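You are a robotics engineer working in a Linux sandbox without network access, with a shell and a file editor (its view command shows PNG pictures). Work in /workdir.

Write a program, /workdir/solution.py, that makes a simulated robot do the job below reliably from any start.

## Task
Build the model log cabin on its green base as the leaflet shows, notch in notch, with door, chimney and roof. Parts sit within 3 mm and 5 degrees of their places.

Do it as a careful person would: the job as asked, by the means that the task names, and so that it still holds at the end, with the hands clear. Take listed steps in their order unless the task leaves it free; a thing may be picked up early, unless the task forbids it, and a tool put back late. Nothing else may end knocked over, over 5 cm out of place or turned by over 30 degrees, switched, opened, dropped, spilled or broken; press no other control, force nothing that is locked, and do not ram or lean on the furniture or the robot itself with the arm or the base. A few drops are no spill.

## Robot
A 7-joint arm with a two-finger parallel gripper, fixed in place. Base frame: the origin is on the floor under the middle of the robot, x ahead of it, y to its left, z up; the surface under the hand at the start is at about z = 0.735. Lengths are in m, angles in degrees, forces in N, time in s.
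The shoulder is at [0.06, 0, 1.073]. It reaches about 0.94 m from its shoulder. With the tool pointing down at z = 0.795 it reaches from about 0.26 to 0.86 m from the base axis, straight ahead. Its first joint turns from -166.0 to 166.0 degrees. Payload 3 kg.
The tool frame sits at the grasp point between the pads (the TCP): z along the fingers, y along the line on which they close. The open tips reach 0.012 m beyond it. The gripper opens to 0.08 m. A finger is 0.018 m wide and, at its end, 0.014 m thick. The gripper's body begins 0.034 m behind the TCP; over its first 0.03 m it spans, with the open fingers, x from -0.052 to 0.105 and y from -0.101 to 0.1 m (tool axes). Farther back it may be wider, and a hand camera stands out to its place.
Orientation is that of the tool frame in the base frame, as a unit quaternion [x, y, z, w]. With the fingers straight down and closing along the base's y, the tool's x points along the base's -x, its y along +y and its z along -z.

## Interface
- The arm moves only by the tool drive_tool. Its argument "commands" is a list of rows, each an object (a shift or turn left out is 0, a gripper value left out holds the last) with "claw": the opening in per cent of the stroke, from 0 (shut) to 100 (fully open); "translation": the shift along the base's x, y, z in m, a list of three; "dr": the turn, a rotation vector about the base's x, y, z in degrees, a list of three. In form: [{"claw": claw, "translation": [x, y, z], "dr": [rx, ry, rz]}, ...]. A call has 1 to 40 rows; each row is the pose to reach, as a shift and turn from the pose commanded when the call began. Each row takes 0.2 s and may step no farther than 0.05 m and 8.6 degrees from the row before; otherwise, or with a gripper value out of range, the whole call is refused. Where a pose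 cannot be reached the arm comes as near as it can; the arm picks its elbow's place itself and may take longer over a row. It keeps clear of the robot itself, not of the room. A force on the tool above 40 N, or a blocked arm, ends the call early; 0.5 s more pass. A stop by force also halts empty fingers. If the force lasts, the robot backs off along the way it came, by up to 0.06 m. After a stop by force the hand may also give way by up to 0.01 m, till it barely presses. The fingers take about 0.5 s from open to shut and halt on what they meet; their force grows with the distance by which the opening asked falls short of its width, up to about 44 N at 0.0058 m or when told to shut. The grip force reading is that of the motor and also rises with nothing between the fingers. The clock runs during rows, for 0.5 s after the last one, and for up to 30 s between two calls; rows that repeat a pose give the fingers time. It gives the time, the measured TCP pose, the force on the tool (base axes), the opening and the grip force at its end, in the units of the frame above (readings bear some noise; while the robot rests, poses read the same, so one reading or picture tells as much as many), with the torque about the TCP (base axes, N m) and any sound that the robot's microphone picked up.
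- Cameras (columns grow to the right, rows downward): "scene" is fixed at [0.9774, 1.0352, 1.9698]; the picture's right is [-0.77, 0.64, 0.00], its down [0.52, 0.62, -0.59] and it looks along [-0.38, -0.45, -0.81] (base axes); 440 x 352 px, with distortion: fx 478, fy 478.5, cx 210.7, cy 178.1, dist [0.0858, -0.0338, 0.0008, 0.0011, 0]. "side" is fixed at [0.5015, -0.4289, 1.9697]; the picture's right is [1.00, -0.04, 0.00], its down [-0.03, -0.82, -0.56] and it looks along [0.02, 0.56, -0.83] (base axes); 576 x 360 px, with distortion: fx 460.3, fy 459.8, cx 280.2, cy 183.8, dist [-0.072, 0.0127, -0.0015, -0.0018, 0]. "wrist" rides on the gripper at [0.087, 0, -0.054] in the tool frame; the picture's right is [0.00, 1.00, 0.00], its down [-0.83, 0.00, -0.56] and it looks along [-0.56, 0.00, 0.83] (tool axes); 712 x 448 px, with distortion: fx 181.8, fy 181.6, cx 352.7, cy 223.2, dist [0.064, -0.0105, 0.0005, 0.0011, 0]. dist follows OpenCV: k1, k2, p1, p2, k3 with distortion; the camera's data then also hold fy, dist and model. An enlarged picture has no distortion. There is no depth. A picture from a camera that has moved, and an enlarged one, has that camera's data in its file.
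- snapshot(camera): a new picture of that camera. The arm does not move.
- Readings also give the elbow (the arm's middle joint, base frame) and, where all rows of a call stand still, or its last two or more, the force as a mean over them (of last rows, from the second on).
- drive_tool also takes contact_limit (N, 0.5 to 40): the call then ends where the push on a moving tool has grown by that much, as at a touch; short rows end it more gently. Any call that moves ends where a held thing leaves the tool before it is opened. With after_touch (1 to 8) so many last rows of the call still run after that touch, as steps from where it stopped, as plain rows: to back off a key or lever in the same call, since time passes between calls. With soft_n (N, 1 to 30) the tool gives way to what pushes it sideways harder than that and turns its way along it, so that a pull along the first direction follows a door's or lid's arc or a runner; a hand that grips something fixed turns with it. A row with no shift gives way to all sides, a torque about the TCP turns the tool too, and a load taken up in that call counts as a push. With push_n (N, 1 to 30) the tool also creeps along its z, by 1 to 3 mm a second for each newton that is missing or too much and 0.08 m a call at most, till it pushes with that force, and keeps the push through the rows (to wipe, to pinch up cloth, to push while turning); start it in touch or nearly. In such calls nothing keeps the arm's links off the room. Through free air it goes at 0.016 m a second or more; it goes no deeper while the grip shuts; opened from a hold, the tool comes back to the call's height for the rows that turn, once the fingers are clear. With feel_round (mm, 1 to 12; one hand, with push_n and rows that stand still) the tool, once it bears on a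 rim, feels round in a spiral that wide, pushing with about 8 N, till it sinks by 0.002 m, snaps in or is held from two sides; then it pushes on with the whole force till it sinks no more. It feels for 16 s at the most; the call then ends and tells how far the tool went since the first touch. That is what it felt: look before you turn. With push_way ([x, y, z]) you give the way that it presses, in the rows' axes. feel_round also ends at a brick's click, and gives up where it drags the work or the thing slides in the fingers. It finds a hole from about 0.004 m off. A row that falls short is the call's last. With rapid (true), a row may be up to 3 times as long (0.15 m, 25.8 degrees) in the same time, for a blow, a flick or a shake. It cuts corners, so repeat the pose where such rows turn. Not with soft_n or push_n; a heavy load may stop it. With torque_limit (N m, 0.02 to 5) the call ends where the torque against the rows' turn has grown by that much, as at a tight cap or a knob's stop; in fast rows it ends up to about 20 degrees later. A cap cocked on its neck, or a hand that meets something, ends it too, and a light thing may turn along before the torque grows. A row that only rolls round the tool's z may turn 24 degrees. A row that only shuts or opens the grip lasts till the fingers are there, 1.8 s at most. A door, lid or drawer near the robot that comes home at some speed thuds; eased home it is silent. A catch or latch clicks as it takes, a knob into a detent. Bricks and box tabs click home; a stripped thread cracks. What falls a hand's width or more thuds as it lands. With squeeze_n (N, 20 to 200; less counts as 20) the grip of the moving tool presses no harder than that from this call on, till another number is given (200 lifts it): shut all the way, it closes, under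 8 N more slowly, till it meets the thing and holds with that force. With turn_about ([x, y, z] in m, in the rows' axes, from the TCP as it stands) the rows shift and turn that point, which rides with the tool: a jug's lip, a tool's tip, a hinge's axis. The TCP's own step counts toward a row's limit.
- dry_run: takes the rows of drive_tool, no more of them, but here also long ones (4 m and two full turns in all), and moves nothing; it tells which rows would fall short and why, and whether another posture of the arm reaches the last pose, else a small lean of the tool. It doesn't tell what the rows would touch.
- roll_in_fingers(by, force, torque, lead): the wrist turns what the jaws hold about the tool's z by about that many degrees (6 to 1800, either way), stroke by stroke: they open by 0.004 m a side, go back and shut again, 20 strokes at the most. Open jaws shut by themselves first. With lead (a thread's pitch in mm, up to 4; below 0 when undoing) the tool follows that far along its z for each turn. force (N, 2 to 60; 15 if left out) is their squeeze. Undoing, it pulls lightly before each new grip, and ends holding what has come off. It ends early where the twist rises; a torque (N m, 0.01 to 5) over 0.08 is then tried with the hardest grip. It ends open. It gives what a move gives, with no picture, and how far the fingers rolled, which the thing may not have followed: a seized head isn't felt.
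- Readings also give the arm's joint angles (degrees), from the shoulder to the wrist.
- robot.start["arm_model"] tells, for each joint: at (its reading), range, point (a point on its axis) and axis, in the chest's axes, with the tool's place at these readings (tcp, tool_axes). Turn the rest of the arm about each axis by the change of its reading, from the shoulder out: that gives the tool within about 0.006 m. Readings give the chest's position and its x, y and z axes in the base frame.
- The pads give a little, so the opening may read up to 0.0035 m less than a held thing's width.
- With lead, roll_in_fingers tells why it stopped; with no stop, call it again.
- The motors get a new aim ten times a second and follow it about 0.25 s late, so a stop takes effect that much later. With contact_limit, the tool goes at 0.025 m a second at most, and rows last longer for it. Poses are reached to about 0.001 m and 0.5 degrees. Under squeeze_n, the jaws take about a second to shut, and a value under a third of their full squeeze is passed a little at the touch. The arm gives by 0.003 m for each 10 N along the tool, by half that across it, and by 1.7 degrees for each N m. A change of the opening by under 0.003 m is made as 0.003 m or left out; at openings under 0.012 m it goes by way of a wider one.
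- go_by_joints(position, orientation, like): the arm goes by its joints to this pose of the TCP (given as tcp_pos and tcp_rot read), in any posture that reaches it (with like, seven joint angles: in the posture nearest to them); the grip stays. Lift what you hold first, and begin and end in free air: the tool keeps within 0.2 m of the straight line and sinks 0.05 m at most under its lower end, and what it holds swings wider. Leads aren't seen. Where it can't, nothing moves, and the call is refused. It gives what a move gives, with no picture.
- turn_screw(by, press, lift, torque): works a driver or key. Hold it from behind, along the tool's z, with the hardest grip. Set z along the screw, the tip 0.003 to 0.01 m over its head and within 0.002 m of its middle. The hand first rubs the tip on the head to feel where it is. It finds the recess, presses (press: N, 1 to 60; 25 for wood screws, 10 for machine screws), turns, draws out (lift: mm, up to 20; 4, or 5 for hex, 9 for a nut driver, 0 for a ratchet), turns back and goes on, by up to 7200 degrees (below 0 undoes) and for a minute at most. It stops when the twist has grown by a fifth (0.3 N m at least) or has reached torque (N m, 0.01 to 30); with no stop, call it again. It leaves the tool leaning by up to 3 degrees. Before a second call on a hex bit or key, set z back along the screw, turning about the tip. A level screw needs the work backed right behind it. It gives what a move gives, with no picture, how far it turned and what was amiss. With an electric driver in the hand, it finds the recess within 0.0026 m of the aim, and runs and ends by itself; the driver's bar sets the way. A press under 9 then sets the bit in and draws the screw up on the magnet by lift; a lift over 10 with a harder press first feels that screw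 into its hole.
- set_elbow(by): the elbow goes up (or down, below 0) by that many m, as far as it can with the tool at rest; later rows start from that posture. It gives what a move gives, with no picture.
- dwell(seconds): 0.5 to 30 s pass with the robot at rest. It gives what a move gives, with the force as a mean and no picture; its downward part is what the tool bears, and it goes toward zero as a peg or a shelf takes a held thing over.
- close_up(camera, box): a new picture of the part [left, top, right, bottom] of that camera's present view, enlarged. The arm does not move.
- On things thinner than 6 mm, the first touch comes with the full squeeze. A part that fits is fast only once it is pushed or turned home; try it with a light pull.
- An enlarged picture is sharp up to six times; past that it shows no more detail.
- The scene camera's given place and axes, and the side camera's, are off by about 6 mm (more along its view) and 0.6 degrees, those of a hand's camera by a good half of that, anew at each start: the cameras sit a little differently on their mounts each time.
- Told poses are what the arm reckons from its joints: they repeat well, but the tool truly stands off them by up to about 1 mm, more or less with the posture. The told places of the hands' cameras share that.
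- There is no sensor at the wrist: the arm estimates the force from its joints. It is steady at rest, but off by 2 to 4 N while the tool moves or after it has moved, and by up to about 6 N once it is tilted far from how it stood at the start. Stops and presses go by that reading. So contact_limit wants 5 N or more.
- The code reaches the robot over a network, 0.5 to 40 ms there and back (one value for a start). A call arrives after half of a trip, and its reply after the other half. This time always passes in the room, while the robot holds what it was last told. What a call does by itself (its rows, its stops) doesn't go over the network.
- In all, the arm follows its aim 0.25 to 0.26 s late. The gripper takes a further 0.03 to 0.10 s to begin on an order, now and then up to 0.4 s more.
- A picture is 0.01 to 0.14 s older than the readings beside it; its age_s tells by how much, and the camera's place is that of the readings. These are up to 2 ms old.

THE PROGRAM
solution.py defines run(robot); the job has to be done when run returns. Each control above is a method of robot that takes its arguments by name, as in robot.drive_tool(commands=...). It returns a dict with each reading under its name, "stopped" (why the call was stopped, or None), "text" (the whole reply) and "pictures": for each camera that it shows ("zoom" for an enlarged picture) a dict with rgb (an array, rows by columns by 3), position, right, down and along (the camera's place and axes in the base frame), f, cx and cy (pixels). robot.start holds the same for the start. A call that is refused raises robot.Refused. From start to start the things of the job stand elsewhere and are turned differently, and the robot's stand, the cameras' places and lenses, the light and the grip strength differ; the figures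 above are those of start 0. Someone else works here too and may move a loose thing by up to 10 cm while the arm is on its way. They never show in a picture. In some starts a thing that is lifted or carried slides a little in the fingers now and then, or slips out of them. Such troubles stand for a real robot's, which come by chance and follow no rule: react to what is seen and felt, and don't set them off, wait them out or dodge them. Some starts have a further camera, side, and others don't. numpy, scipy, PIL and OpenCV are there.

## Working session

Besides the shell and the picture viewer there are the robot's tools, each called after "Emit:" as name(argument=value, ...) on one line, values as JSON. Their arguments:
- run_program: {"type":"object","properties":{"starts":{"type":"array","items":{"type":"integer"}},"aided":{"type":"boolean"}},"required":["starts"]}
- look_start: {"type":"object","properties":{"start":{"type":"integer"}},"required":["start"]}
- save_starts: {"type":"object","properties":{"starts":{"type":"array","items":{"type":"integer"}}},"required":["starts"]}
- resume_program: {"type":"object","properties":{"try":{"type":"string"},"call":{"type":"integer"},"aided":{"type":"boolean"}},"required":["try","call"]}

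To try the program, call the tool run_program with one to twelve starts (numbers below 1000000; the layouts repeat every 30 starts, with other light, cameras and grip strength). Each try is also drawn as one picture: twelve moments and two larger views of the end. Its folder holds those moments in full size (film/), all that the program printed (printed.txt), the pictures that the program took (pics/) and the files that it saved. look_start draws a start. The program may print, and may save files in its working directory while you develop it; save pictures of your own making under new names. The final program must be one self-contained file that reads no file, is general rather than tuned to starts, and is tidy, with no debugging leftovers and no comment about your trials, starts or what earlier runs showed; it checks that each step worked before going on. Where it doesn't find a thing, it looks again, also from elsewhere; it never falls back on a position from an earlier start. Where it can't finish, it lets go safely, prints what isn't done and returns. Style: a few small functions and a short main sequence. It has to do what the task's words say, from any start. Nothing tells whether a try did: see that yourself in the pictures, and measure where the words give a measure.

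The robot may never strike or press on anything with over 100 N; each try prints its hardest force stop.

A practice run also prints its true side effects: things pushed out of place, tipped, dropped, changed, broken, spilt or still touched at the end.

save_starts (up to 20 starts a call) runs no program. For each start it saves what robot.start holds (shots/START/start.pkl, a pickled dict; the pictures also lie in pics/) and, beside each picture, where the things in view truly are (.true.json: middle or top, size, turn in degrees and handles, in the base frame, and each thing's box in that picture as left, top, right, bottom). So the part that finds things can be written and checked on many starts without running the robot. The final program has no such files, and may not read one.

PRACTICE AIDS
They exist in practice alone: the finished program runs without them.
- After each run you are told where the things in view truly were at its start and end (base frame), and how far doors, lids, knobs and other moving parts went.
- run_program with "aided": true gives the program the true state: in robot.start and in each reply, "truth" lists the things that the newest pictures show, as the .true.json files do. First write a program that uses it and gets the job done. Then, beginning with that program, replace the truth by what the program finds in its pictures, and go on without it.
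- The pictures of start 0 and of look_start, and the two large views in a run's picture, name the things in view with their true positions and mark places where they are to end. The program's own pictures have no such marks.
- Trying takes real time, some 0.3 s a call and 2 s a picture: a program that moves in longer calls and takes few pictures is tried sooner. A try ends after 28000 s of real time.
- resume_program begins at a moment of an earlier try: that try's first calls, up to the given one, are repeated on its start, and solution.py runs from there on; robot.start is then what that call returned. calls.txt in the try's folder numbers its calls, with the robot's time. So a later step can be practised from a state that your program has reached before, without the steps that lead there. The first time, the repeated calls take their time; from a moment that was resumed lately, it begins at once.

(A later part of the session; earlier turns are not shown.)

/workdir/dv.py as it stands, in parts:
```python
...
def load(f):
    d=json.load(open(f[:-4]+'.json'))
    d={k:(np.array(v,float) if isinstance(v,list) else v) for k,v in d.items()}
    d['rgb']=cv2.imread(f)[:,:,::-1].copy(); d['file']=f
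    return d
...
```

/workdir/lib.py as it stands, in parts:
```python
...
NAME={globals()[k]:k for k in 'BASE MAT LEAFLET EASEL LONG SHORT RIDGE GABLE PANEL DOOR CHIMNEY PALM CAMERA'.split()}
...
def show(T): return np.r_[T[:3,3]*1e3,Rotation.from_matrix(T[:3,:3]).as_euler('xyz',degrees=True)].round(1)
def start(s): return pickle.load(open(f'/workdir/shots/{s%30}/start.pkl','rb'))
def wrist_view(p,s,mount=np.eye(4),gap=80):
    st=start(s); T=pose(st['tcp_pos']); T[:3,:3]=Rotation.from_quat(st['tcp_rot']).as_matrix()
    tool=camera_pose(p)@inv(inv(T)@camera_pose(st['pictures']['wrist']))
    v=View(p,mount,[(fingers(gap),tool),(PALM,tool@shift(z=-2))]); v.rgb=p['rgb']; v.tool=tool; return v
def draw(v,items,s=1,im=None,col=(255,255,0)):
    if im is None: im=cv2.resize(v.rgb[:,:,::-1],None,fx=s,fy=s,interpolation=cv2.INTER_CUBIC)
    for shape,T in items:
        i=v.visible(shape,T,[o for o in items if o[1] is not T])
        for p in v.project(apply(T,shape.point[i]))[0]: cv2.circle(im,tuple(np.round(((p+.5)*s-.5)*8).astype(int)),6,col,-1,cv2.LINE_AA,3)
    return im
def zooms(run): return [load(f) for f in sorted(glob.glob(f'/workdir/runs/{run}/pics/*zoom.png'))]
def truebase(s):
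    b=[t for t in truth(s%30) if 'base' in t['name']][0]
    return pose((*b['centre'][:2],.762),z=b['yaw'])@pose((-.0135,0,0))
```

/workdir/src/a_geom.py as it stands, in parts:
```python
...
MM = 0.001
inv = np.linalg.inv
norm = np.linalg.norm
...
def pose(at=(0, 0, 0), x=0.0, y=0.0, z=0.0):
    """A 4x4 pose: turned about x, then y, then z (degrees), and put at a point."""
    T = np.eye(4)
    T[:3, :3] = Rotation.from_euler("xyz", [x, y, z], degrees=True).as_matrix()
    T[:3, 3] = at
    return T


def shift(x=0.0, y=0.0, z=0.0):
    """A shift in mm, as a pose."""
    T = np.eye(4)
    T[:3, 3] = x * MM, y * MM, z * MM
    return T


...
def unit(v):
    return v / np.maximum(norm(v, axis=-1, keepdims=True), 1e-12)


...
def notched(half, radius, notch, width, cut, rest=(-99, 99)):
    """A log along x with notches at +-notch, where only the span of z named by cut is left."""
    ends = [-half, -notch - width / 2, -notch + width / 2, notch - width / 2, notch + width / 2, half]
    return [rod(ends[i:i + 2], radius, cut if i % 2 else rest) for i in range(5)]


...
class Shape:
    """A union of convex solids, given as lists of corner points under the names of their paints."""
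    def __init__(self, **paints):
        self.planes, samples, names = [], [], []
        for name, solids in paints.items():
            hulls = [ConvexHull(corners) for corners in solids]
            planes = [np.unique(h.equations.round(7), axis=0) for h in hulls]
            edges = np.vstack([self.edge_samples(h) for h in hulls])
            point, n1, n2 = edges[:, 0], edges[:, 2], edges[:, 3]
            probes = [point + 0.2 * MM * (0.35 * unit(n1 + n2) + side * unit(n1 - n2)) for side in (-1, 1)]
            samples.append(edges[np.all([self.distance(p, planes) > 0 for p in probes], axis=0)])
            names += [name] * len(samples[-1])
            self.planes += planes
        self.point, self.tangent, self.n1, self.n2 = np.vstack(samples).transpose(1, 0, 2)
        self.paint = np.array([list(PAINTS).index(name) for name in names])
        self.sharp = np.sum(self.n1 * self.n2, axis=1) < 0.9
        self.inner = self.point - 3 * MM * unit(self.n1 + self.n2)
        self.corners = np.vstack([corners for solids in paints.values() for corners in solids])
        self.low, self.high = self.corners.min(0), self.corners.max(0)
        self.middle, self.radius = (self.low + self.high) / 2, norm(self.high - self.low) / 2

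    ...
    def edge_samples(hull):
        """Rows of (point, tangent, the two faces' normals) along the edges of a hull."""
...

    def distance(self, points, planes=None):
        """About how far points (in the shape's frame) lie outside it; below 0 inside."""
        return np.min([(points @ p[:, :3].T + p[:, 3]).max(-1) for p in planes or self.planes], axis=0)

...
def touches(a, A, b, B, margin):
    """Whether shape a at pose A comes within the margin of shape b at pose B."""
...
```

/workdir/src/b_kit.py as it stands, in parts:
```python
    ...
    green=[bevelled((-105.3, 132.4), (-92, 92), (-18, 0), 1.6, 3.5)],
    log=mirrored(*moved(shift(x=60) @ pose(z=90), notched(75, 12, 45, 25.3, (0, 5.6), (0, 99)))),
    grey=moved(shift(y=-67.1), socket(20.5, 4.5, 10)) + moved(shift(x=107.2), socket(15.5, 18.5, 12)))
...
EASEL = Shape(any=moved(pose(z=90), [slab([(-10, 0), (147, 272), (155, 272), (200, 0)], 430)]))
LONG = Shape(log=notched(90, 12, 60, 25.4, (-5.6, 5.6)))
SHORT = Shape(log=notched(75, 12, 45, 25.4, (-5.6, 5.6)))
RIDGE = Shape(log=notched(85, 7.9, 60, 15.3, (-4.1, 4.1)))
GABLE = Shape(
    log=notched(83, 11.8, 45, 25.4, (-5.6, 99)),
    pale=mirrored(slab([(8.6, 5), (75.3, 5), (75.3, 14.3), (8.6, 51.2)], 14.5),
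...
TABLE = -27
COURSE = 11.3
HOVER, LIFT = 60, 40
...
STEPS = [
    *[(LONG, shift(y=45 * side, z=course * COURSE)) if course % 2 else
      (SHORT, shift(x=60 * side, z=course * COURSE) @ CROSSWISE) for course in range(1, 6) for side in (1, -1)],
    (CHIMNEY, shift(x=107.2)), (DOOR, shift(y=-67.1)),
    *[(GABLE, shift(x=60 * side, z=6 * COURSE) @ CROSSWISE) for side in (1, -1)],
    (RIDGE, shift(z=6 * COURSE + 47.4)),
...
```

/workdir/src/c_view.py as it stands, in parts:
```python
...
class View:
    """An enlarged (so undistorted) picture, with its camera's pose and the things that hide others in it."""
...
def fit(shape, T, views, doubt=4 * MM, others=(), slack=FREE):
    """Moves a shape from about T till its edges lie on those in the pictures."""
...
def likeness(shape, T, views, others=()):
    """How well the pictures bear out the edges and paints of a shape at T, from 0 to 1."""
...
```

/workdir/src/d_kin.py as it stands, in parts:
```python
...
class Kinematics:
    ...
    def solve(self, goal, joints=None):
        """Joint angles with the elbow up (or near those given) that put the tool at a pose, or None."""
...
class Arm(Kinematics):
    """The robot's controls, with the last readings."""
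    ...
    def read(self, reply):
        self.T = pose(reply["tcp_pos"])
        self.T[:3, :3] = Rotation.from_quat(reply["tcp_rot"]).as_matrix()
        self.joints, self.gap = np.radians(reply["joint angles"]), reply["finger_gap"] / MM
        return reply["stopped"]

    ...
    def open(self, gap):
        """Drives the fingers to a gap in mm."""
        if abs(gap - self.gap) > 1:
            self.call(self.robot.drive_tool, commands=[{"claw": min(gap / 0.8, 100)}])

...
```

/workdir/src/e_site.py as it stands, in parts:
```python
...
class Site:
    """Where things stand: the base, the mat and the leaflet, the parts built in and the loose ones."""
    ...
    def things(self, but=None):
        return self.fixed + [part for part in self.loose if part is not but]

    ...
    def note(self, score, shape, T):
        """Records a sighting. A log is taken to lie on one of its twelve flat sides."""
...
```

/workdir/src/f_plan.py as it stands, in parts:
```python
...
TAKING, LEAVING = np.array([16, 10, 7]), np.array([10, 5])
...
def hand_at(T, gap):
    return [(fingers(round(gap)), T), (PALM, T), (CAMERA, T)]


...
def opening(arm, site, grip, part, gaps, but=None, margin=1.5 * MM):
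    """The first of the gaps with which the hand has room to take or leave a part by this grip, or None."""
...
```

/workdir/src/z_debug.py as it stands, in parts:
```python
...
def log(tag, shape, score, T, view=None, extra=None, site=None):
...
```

View /workdir/runs/011_start0/film.png

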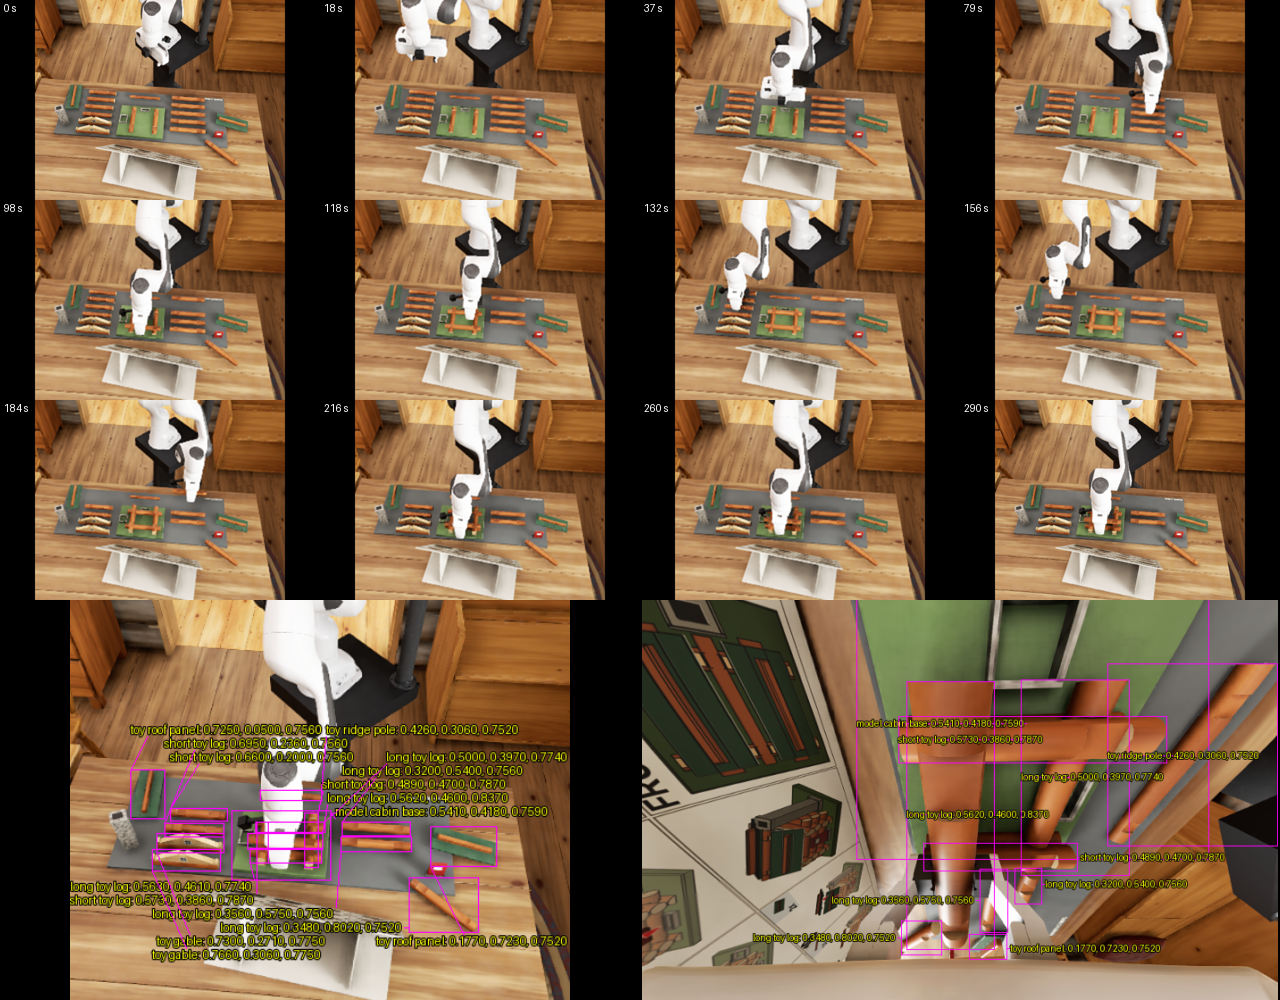

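```bash
cd /workdir && cat > ov.py <<'E'
# ov.py RUN picN... : overlay logged fits
exec(open('lib.py').read())
run=sys.argv[1]; s=int(run.split('start')[1]); L=pickle.load(open(f'runs/{run}/log.pkl','rb')); files=sorted(glob.glob(f'runs/{run}/pics/*zoom.png'))
ims=[]
for n in map(int,[a for a in sys.argv[2:] if a.isdigit()]):
    p=load(files[n]); v=View(p); v.rgb=p['rgb']; items=[]
    for tag,k,T,m,VT in L:
        if m==n: v.T=VT; items.append((globals()[k],T))
    im=draw(v,items if 'raw' not in sys.argv else [],1); cv2.putText(im,str(n),(5,20),0,.7,(255,255,255),2); ims.append(im)
W=1500; k=1 if len(ims)==1 else 2 if len(ims)<5 else 3; w=W//k
ims=[cv2.resize(i,None,fx=min(w/i.shape[1],w*.8/i.shape[0]),fy=min(w/i.shape[1],w*.8/i.shape[0]),interpolation=cv2.INTER_AREA) for i in ims]
h=max(i.shape[0] for i in ims); out=np.zeros((h*-(-len(ims)//k),W,3),np.uint8)
for n,i in enumerate(ims): out[n//k*h:n//k*h+i.shape[0],n%k*w:n%k*w+i.shape[1]]=i
cv2.imwrite('tmp/ov.png',out)
E
python ov.py 011_start0 11 12 13 16; cat dims.py | head -60
```

```text
exec(open('old/src1/a_geom.py').read()); exec(open('old/src1/c_view.py').read())
from dv import *; from mont import mont
def notched(half,r,at,w,z):
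    cuts=[-half,-at-w/2,-at+w/2,at-w/2,at+w/2,half]
    return [rod(cuts[i:i+2],r,z if i%2 else (-99,99)) for i in range(5)]
def frame(cx,cy,ix,iy,w,h):
    return [block((cx+s*ix,cx+s*(ix+w)),(cy-iy-w,cy+iy+w),(0,h)) for s in(-1,1)]+[block((cx-ix-w,cx+ix+w),(cy+s*iy,cy+s*(iy+w)),(0,h)) for s in(-1,1)]
def base(d):
    c=d['ch']; x0,x1,y=d['x0'],d['x1'],d['y']
    plate=np.vstack([block((x0,x1),(-y,y),(-18,-c)),block((x0+c,x1-c),(c-y,y-c),(0,))])
    cuts=[-d['half'],-d['at']-d['w']/2,-d['at']+d['w']/2,d['at']-d['w']/2,d['at']+d['w']/2,d['half']]
    sills=[apply(pose((s*d['sx']*MM,0,0),z=90),rod(cuts[i:i+2],d['r'],(0,d['fl'] if i%2 else 99))) for s in(-1,1) for i in range(5)]
    return Shape([plate],sills,frame(0,d['dy'],d['dix'],d['diy'],d['dw'],d['dh'])+frame(d['cx'],0,d['cix'],d['ciy'],d['cw'],d['chh']))
BASE=dict(ch=2,x0=-105,x1=132,y=92,half=75,at=45,w=24.5,sx=60,r=11.5,fl=5.75,dy=-66,dix=21,diy=5,dw=4,dh=10,cx=104,cix=16,ciy=19,cw=4,chh=10)
def draw(v,shape,T,others=(),s=1):
    im=cv2.resize(v.rgb[:,:,::-1],None,fx=s,fy=s,interpolation=cv2.INTER_CUBIC)
    i=v.visible_edges(shape,T,others)
    for p in v.project(apply(T,shape.point[i]))[0]: cv2.circle(im,tuple(np.round(((p+.5)*s-.5)*8).astype(int)),6,(255,255,0),-1,cv2.LINE_AA,3)
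    return im
def refine(make,d,groups,free,mount=None,blurs=(1.5,1,.6,.4,.3,.25)):
    """groups: list of [T,views,others]; mount: 6-vector or None (fixed)"""
    for blur in blurs:
        blur*=MM
        sh=make(d); alt=[]
        for k in free: alt.append(make({**d,k:d[k]+.1}))
        J=[];O=[];S=[]
        for g,(T,views,oth) in enumerate(groups):
            for v in views:
                i=v.visible_edges(sh,T,oth)
                if not len(i): continue
                P=apply(T,sh.point[i]); ac,off,st=v.edges_near(P,sh.tangent[i]@T[:3,:3].T,2.5*blur)
                al=ac@T[:3,:3]; j=np.zeros((len(i),6*len(groups)+len(free)+6))
                j[:,6*g:6*g+6]=np.hstack([al,np.cross(sh.point[i],al)])
                for m,a in enumerate(alt):
                    key=lambda s,i:np.hstack([s.point[i],np.abs(s.tangent[i])*.004,(s.n1[i]+s.n2[i])*.004])
                    _,n=cKDTree(key(a,slice(None))).query(key(sh,i))
                    dd=a.point[n]-sh.point[i]; dd-=a.tangent[n]*np.sum(dd*a.tangent[n],1,keepdims=True)
                    dd[norm(dd,axis=1)>.3*MM]=0
                    j[:,6*len(groups)+m]=np.sum(dd*al,1)/(.1*MM)
                if mount is not None:
                    acam=ac@v.T[:3,:3]; j[:,-6:]=-np.hstack([acam,np.cross(apply(inv(v.T),P),acam)])
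                J.append(j);O.append(off);S.append(st)
        J=np.vstack(J);O=np.vstack(O);S=np.vstack(S); x=np.zeros(J.shape[1])
        reg=np.r_[np.tile([1e-3]*3+[1e-7]*3,len(groups)),[.3]*len(free),[1e-3]*3+[1e-7]*3]
        for _ in range(12):
            m,t,sup=assign(O,S,J@x,blur); W=J.T*t
            x+=np.linalg.solve(W@J+np.diag(reg),W@m-reg*x)
        for g in range(len(groups)): groups[g][0]=groups[g][0]@nudge(x[6*g:6*g+6])
        for m,k in enumerate(free): d[k]=round(d[k]+x[6*len(groups)+m]/MM,3)
        if mount is not None:
            mount[:]=mount@nudge(x[-6:])
            for _,views,_ in groups:
                for v in views: v.T=v.told@mount
    print('support',sup.mean().round(3),{k:round(float(d[k]),2) for k in free})
    return make(d)
def show(T): return np.r_[T[:3,3]*1e3,Rotation.from_matrix(T[:3,:3]).as_euler('xyz',degrees=True)].round(2)
np.set_printoptions(suppress=True,linewidth=200)
```

View /workdir/tmp/ov.png

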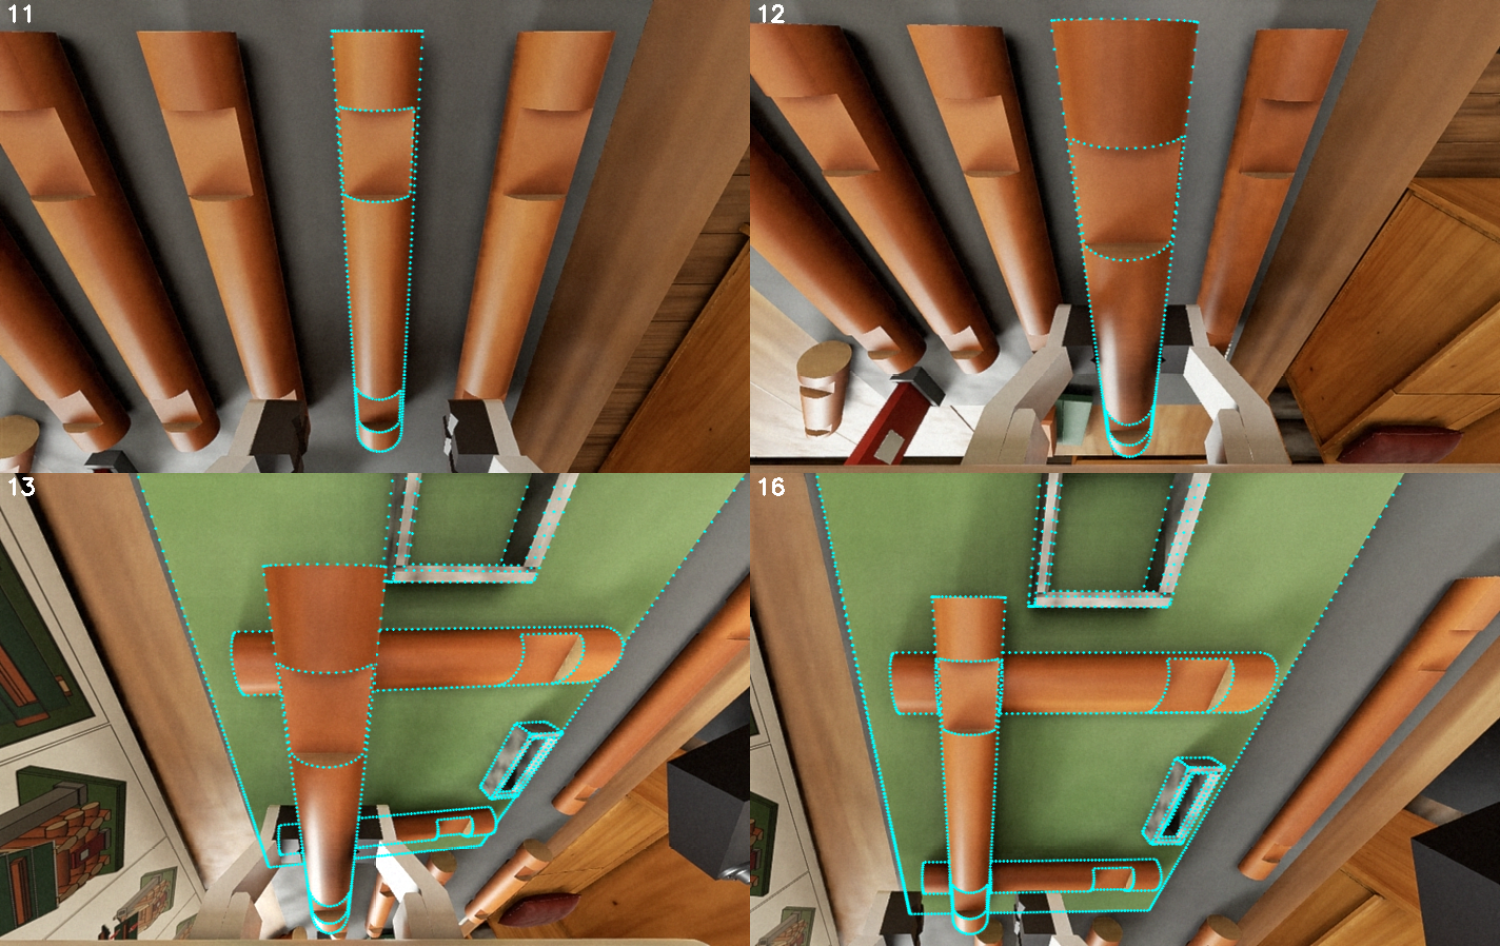

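```bash
cd /workdir && cat > t17.py <<'E'
exec(open('lib.py').read())
run='011_start0'; L=pickle.load(open(f'runs/{run}/log.pkl','rb')); files=sorted(glob.glob(f'runs/{run}/pics/*zoom.png'))
data=[]
for tag,k,T,m,VT in L:
    if k in('LONG','SHORT') and m<40:
        v=wrist_view(load(files[m]),0,gap=22 if tag=='load' else 36); v.T=VT; data.append((tag,k,T,v))
for r,cut,w in ((12,5.6,25.4),(12,6.0,25.4),(12,6.3,25.4),(12,6.6,25.4),(11.9,6.2,25.4),(12,6.2,25),(12,6.2,25.8),(12,6.2,26.2),(12.1,6.2,25.4)):
    M={'LONG':Shape(log=notched(90,r,60,w,(-cut,cut))),'SHORT':Shape(log=notched(75,r,45,w,(-cut,cut)))}
    R=[];S=[];Z=[]
    for tag,k,T,v in data:
        roll=np.degrees(np.arctan2(T[2,1],T[2,2])); T0=T@pose(x=30*round(roll/30)-roll)
        F=fit(M[k],T0,[v],2*MM); S.append(likeness(M[k],F,[v])); R.append(show(inv(T0)@F)[3]); 
        if tag=='sight': Z.append(F[2,3]*1e3)
    print(r,cut,w,np.mean(S).round(3),np.std(R).round(1),np.round(R,0),np.mean(Z).round(2))
E
python t17.py; python - <<'E'
import cv2
a=cv2.imread('/workdir/runs/011_start0/pics/'+sorted(f for f in __import__('os').listdir('/workdir/runs/011_start0/pics') if f.endswith('zoom.png'))[16]); print(a.shape)
cv2.imwrite('/workdir/tmp/a.png',cv2.resize(a[a.shape[0]//5:a.shape[0]*3//5,a.shape[1]//8:a.shape[1]*3//4],None,fx=3,fy=3,interpolation=cv2.INTER_CUBIC))
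E
```

```text
12 5.6 25.4 0.658 6.2 [-4.  5. -6.  2. -1. -1. -3.  2.  2.  0. 25. -4. -5.  4. -7.  3. -2. -5. -7. -6. -6.  5. -7. -0. -4. -4.  6. -4.  1.] 755.66
12 6.0 25.4 0.652 6.6 [-4.  8. -6.  4. -0. -2.  4.  9.  2.  2. 23.  0. -4.  8. -8. -2. -3. -4. -7. -7. -6.  7. -7. -0. -3. -6.  7. -4.  1.] 755.68
12 6.3 25.4 0.651 6.4 [-3.  8. -7.  4. -1. -2.  4. 10.  2.  2. 24.  2.  2.  9. -8. -0. -3. -4. -1.  2.  2.  7. -6. -0. -2.  5.  8. -4.  2.] 755.66
12 6.6 25.4 0.654 9.3 [ 3.  8. -6.  5. -2. -1.  4. 10.  3.  3. 46.  3.  5. 10. -7. -2. -3. -3.  5.  5.  7. 10. -6.  0. -2.  5.  9.  1.  4.] 755.63
11.9 6.2 25.4 0.64 9.5 [-8.  8. -8.  4. -0.  0.  5. 10.  3.  2. 46.  4.  3.  8. -7. -0. -3. -4. -0.  3.  2.  7. -6.  0. -3.  5.  8. -3.  2.] 755.91
12 6.2 25 0.653 6.8 [-3.  8. -6.  3. -1. -1.  5. 10.  2.  3. 28.  2.  0.  9. -8. -1. -3. -4. -2.  4.  1.  7. -7. -0. -3.  5.  8. -4.  2.] 755.73
12 6.2 25.8 0.636 7.2 [-5.  8. -6.  4. -0. -2.  4. 11.  2.  3. 30.  2. -0.  9. -8. -1. -4. -4.  4.  4. -0.  7. -6. -0. -3.  6.  8. -4.  2.] 755.58
12 6.2 26.2 0.61 6.0 [-5.  8. -6.  4. -0. -1.  4. 11.  2.  3. 20.  2.  0.  9. -8. -1. -3. -4. -4.  4.  1.  7. -7. -0. -3.  5.  8. -4.  2.] 755.48
12.1 6.2 25.4 0.656 6.8 [-2.  8. -6.  4. -1. -2.  4. 10.  2.  2. 26.  3.  2.  9. -9. -1. -4. -3. -2. -2.  1.  7. -7. -1. -3. -6.  8. -4.  2.] 755.41
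(449, 712, 3)
```

View /workdir/tmp/a.png

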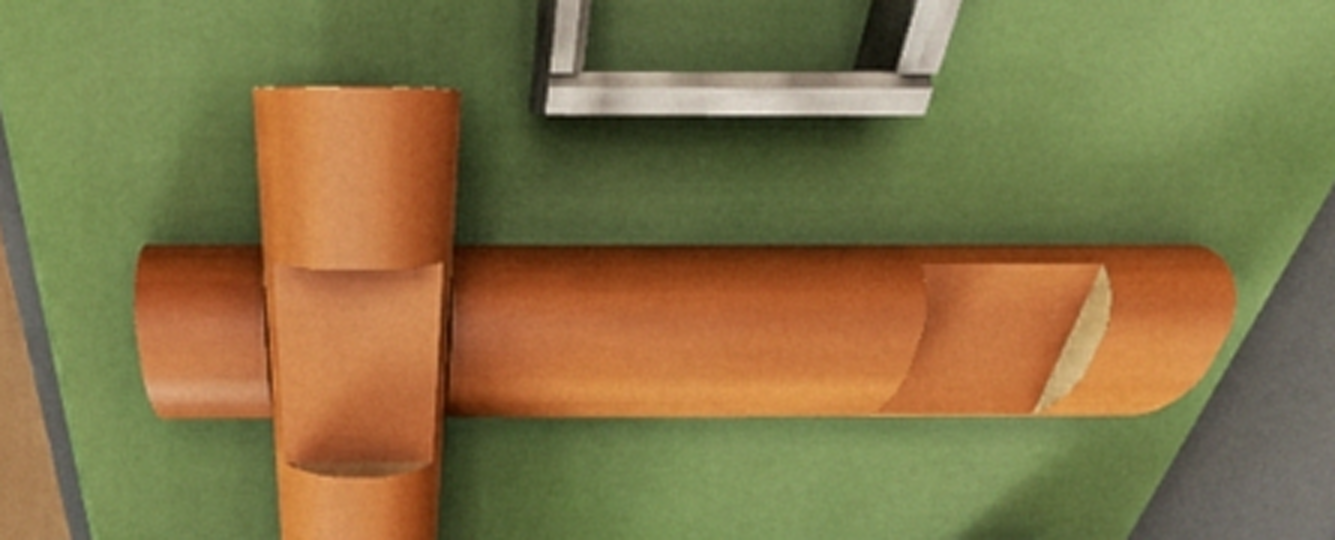

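```bash
cd /workdir && python - <<'E'
p='src/a_geom.py'; s=open(p).read()
old=s[s.index("            edges = np.vstack([self.edge_samples(h) for h in hulls])"):s.index("            names += [name]")]
new='''            samples.append(self.bare(np.vstack([self.edge_samples(h) for h in hulls]), planes))
'''
s=s.replace(old,new)
s=s.replace('''    def distance(self, points, planes=None):''','''    def bare(self, edges, planes):
        """The samples that are still edges, outer or inner ones, when the solids are joined."""
        point, _, n1, n2 = edges.transpose(1, 0, 2)
        out, side = 0.2 * MM * unit(n1 + n2), 0.2 * MM * unit(n1 - n2)
        first, second, both = (self.distance(point + probe, planes) > 0
                               for probe in (0.35 * out + side, 0.35 * out - side, 2 * out))
        edges[~first, 2] *= -1
        edges[~second, 3] *= -1
        return edges[first & second | (first ^ second) & ~both]

    def distance(self, points, planes=None):''')
open(p,'w').write(s)
E
python t17.py
```

```text
12 5.6 25.4 0.647 7.1 [-2.  3. -4.  2. -1. -0. -3.  2.  4. -0. 34. -2. -4.  2. -6.  3.  1. -4. -5. -4. -5.  2. -5.  1. -3. -2.  2. -5. -0.] 755.74
12 6.0 25.4 0.652 5.4 [-3.  3. -6.  2. -1. -1.  4.  5.  2.  2. 24.  1.  0.  6. -6.  2. -1. -3.  3.  2.  3.  2. -5.  1. -3.  4.  2. -5. -1.] 755.63
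12 6.3 25.4 0.647 6.0 [ 2.  5. -6.  3. -1.  1.  4.  9.  1.  4. 27.  3.  2.  8. -6.  2. -1. -3.  2.  2.  2.  3. -6.  1. -2.  4.  3. -5. -0.] 755.6
12 6.6 25.4 0.646 8.8 [ 5.  8. -7.  3. -1.  6.  6. 10.  1.  4. 44.  4.  3.  8. -6. -2. -2. -3.  3.  2.  4.  5. -6.  1. -2.  5.  8. -4.  0.] 755.54
11.9 6.2 25.4 0.638 6.8 [ 1.  5. -6.  3. -1.  4.  5.  9.  1.  2. 32.  3.  3.  6. -6.  1. -1. -4.  2.  2.  4.  3. -6.  1. -3.  4.  3. -5.  0.] 755.91
12 6.2 25 0.649 6.1 [ 5.  3. -6.  2. -1.  1.  5.  6.  1.  2. 28.  2.  1.  6. -6.  1. -1. -3.  1.  3.  3.  2. -6.  1. -2.  5.  3. -5. -1.] 755.73
12 6.2 25.8 0.633 5.8 [ 5.  4. -6.  3. -1. -0.  4.  8.  1.  4. 25.  2.  3.  6. -6.  1. -1. -3.  1.  4.  3.  2. -6.  1. -3.  5.  4. -5. -0.] 755.47
12 6.2 26.2 0.607 6.1 [ 6.  6. -6.  3. -0.  1.  4. 10.  1.  4. 26.  2.  4.  8. -7.  0. -2. -4.  2.  3.  3.  4. -6.  0. -3.  5.  4. -4.  0.] 755.33
12.1 6.2 25.4 0.653 5.6 [-2.  4. -6.  2. -1. -0.  4.  4.  2.  2. 26.  2.  2.  6. -7.  2. -1. -3.  2.  4.  2.  2. -6.  1. -2.  4.  3. -4. -1.] 755.32
```

```bash
cd /workdir && sed -i 's/^COURSE = 11.3/COURSE = 12.3/; s/25.4, (-5.6, 5.6)/25.4, (-6, 6)/; s/25.3, (0, 5.6)/25.3, (0, 6)/; s/25.4, (-5.6, 99)/25.4, (-6, 99)/' src/b_kit.py && sed -i 's/^ROLLS = .*/ROLLS = [pose(x=angle) for angle in (0, 30, -30, 60, -60, 90)]/' src/e_site.py && cat > t18.py <<'E'
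exec(open('lib.py').read())
class R: pass
print(start(0)['arm_model']['range'])
for s in range(30):
    r=R(); r.start=start(s); arm=Arm(r); B=truebase(s); out=[]
    for side in (-2,-1):
      for flip in (0,180):
        T=B@STEPS[side][1]@shift(z=19)@pose(x=180)@pose(z=flip)
        js=[arm.solve(t) for t in (T,T@shift(z=-30),T@shift(z=-60),shift(z=40)@T)]
        out.append([None if j is None else int(np.degrees(j[3])) for j in js])
    print(s,show(B)[[0,1,5]],round(norm((B[:3,3]-arm.shoulder)[:2]),3),round(arm.shoulder[2],3),out)
E
python t18.py
```

```text
[[-164.0, 164.0], [-99.0, 99.0], [-164.0, 164.0], [6.0, 174.0], [-164.0, 164.0], [-33.0, 179.0], [-209.0, 119.0]]
0 [531.5 427.5 -45. ] 0.636 1.073 [[41, None, None, 37], [41, None, None, 37], [138, 141, 144, 138], [138, 141, 144, 138]]
1 [531.5 357.5 -45. ] 0.592 1.073 [[70, 62, 52, 69], [70, 62, 52, 69], [145, 146, 148, 144], [146, 146, 148, 144]]
2 [419.6 471.7 -46. ] 0.593 1.073 [[70, 62, 52, 68], [70, 62, 52, 68], [145, 146, 147, 144], [145, 148, None, 146]]
3 [528.   76.5 -90. ] 0.474 1.073 [[107, 103, 98, 106], [107, 103, 98, 106], [148, 169, None, 163], [None, 170, None, 167]]
4 [531.5 427.5 -45. ] 0.637 1.073 [[41, None, None, 36], [41, None, None, 36], [138, 141, 144, 138], [138, 141, 144, 138]]
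5 [389.5 498.5 -45. ] 0.597 1.073 [[68, 60, 49, 67], [68, 60, 49, 67], [144, 143, 146, 142], [144, 147, None, 145]]
6 [460.5 427.5 -45. ] 0.586 1.073 [[72, 65, 55, 71], [72, 65, 55, 71], [147, 150, 152, 148], [147, 150, 152, 148]]
7 [357.5 456.5 -45. ] 0.545 1.073 [[88, 82, 76, 86], [88, 82, 76, 86], [154, 147, 153, 147], [154, None, None, None]]
8 [394.5 419.5 -45. ] 0.537 1.073 [[90, 84, 78, 88], [90, 84, 78, 88], [156, 147, 158, 149], [156, None, 161, None]]
9 [495.5 463.5 -45. ] 0.636 1.073 [[41, None, None, 37], [41, None, None, 37], [138, 141, 144, 138], [138, 141, 144, 138]]
10 [460.5 427.5 -45. ] 0.586 1.073 [[72, 65, 55, 71], [72, 65, 55, 71], [147, 150, 152, 148], [147, 150, 152, 148]]
11 [495.5 463.5 -45. ] 0.636 1.073 [[41, None, None, 37], [41, None, None, 37], [138, 141, 144, 138], [138, 141, 144, 138]]
12 [531.5 498.5 -45. ] 0.686 1.073 [[None, None, None, None], [None, None, None, None], [128, 131, 134, 128], [128, 131, 134, 128]]
13 [460.5 498.5 -45. ] 0.639 1.073 [[38, None, None, None], [38, None, None, None], [137, 140, 142, 137], [137, 140, None, 137]]
14 [531.5 357.5 -45. ] 0.592 1.073 [[70, 62, 52, 69], [70, 62, 52, 69], [145, 146, 148, 144], [146, 146, 148, 144]]
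15 [495.5 392.5 -45. ] 0.586 1.073 [[72, 64, 55, 70], [72, 65, 55, 70], [147, 150, 151, 147], [147, 150, 151, 147]]
16 [678.  -73.5 -90. ] 0.622 1.073 [[54, 39, None, 52], [54, 39, None, 52], [140, 143, 144, 140], [140, 143, 144, 140]]
17 [528.   26.5 -90. ] 0.469 1.073 [[108, 104, 99, 107], [108, 104, 99, 107], [168, None, None, 169], [168, None, None, 169]]
18 [462.5 424.5 -45. ] 0.585 1.073 [[72, 65, 56, 71], [72, 65, 56, 71], [147, 151, 153, 148], [147, 151, 153, 148]]
19 [460.5 357.5 -45. ] 0.537 1.073 [[89, 84, 78, 88], [89, 84, 78, 88], [156, 157, 161, 151], [156, 157, 161, 151]]
20 [531.5 427.5 -45. ] 0.636 1.073 [[41, None, None, 36], [41, None, None, 37], [138, 141, 144, 138], [138, 141, 144, 138]]
21 [531.5 357.5 -45. ] 0.592 1.073 [[70, 62, 52, 69], [70, 62, 52, 69], [146, 146, 148, 144], [145, 146, 148, 144]]
22 [424.5 392.5 -45. ] 0.536 1.073 [[90, 84, 78, 88], [90, 84, 78, 89], [156, 159, 162, 154], [156, 159, 162, 154]]
23 [460.5 427.5 -45. ] 0.586 1.073 [[72, 65, 55, 71], [72, 65, 55, 71], [147, 150, 152, 148], [147, 150, 152, 148]]
24 [528.   26.5 -90. ] 0.469 1.073 [[108, 104, 99, 107], [108, 104, 99, 107], [168, None, None, 169], [168, None, None, 169]]
25 [354.5 463.5 -45. ] 0.549 1.073 [[86, 81, 75, 85], [86, 81, 74, 85], [150, 147, 153, 147], [153, None, None, None]]
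26 [495.5 321.5 -45. ] 0.541 1.073 [[88, 83, 77, 87], [88, 83, 77, 87], [155, 147, 155, 148], [155, 147, 155, 148]]
27 [495.5 392.5 -45. ] 0.586 1.073 [[72, 65, 55, 70], [72, 65, 55, 71], [147, 150, 151, 147], [147, 150, 151, 147]]
28 [424.5 392.5 -45. ] 0.536 1.073 [[90, 84, 78, 89], [90, 84, 78, 89], [156, 159, 162, 155], [156, 159, 162, 155]]
29 [ 528.  -123.5  -90. ] 0.484 1.073 [[105, 101, 96, 104], [105, 101, 96, 104], [149, 156, 164, 156], [149, 156, 164, 156]]
```

```bash
cd /workdir && cat t16.py; python - <<'E'
exec(open('lib.py').read())
class R: pass
B,fx,lo=pickle.load(open(f'tmp/site_0.pkl','rb')); S=Site(B); S.fixtures=[(globals()[a],b) for a,b in fx]
S.built=STEPS[:14]
for a,b in lo: S.note(1,globals()[a],b)
r=R(); r.start=start(0); arm=Arm(r)
part=[p for p in S.loose if p[0] is RIDGE][0]
g=shift(z=8)@pose(x=180)
for nm,T in (('take',part[1]),('seat',B@STEPS[14][1])):
  for flip in (0,180):
    for m in hand_at(T@g@pose(z=flip),22):
        print(nm,flip,[NAME[t[0]] for t in S.things(part)+[(RIDGE,T)] if touches(*m,*t,1.5*MM)],end=' ')
    print(opening(arm,S,g@pose(z=flip),(RIDGE,T),15+LEAVING,part))
print(show(inv(B)@S.fixtures[0][1]))
E
```

```text
exec(open('lib.py').read())
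class R: pass
s=0
B,fx,lo=pickle.load(open(f'tmp/site_{s}.pkl','rb')); S=Site(B); S.fixtures=[(globals()[a],b) for a,b in fx]
r=R(); r.start=start(s); arm=Arm(r)
def why(T,gap,things):
    out=[]
    for n,(sh,M) in zip(('fing','palm','cam'),hand_at(T,gap)):
        out+=[(n,NAME[o[0]]) for o in things if touches(sh,M,*o,1.5*MM)]
    return out,arm.solve(T) is not None and arm_clear(arm,arm.solve(T),things,S.floor)
for k in (10,12,14,15):
    shape,seat=STEPS[k]; S.built=STEPS[:k]; part=[(shape,b) for a,b in lo if a==NAME[shape]][0]
    poses,w,aw=grips(shape)
    for i in np.argsort(aw+strain(arm,B@seat@poses),kind='stable')[:7]:
        print(NAME[shape],show(poses[i]),'place',why(B@seat@poses[i],w[i]+5,S.fixed+[(shape,B@seat)]),'pick',why(part[1]@poses[i],w[i]+7,S.fixed+[part]))
print('----')
T=B@STEPS[10][1]@shift(z=114)@pose(x=180); q=arm.solve(T); print(q)
if q is not None:
    tool,points,_=arm.forward(q); balls=np.vstack([np.linspace(points[3], points[4], 6), points[6], apply(tool, np.array([0, 0, -0.16]))])
    print(apply(inv(B),balls).round(3)); print([(NAME[sh],sh.distance(apply(inv(M),balls)).round(3)) for sh,M in S.fixed if sh in(EASEL,CHIMNEY,GABLE)])
take 0 [] take 0 ['LONG', 'LONG', 'DOOR'] take 0 [] None
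take 180 [] take 180 ['LONG', 'LONG', 'DOOR'] take 180 [] None
seat 0 [] seat 0 [] seat 0 [] 25
seat 180 [] seat 180 [] seat 180 [] 25
[ 12.5 -49.  -25.    0.1   0.   -0. ]
```

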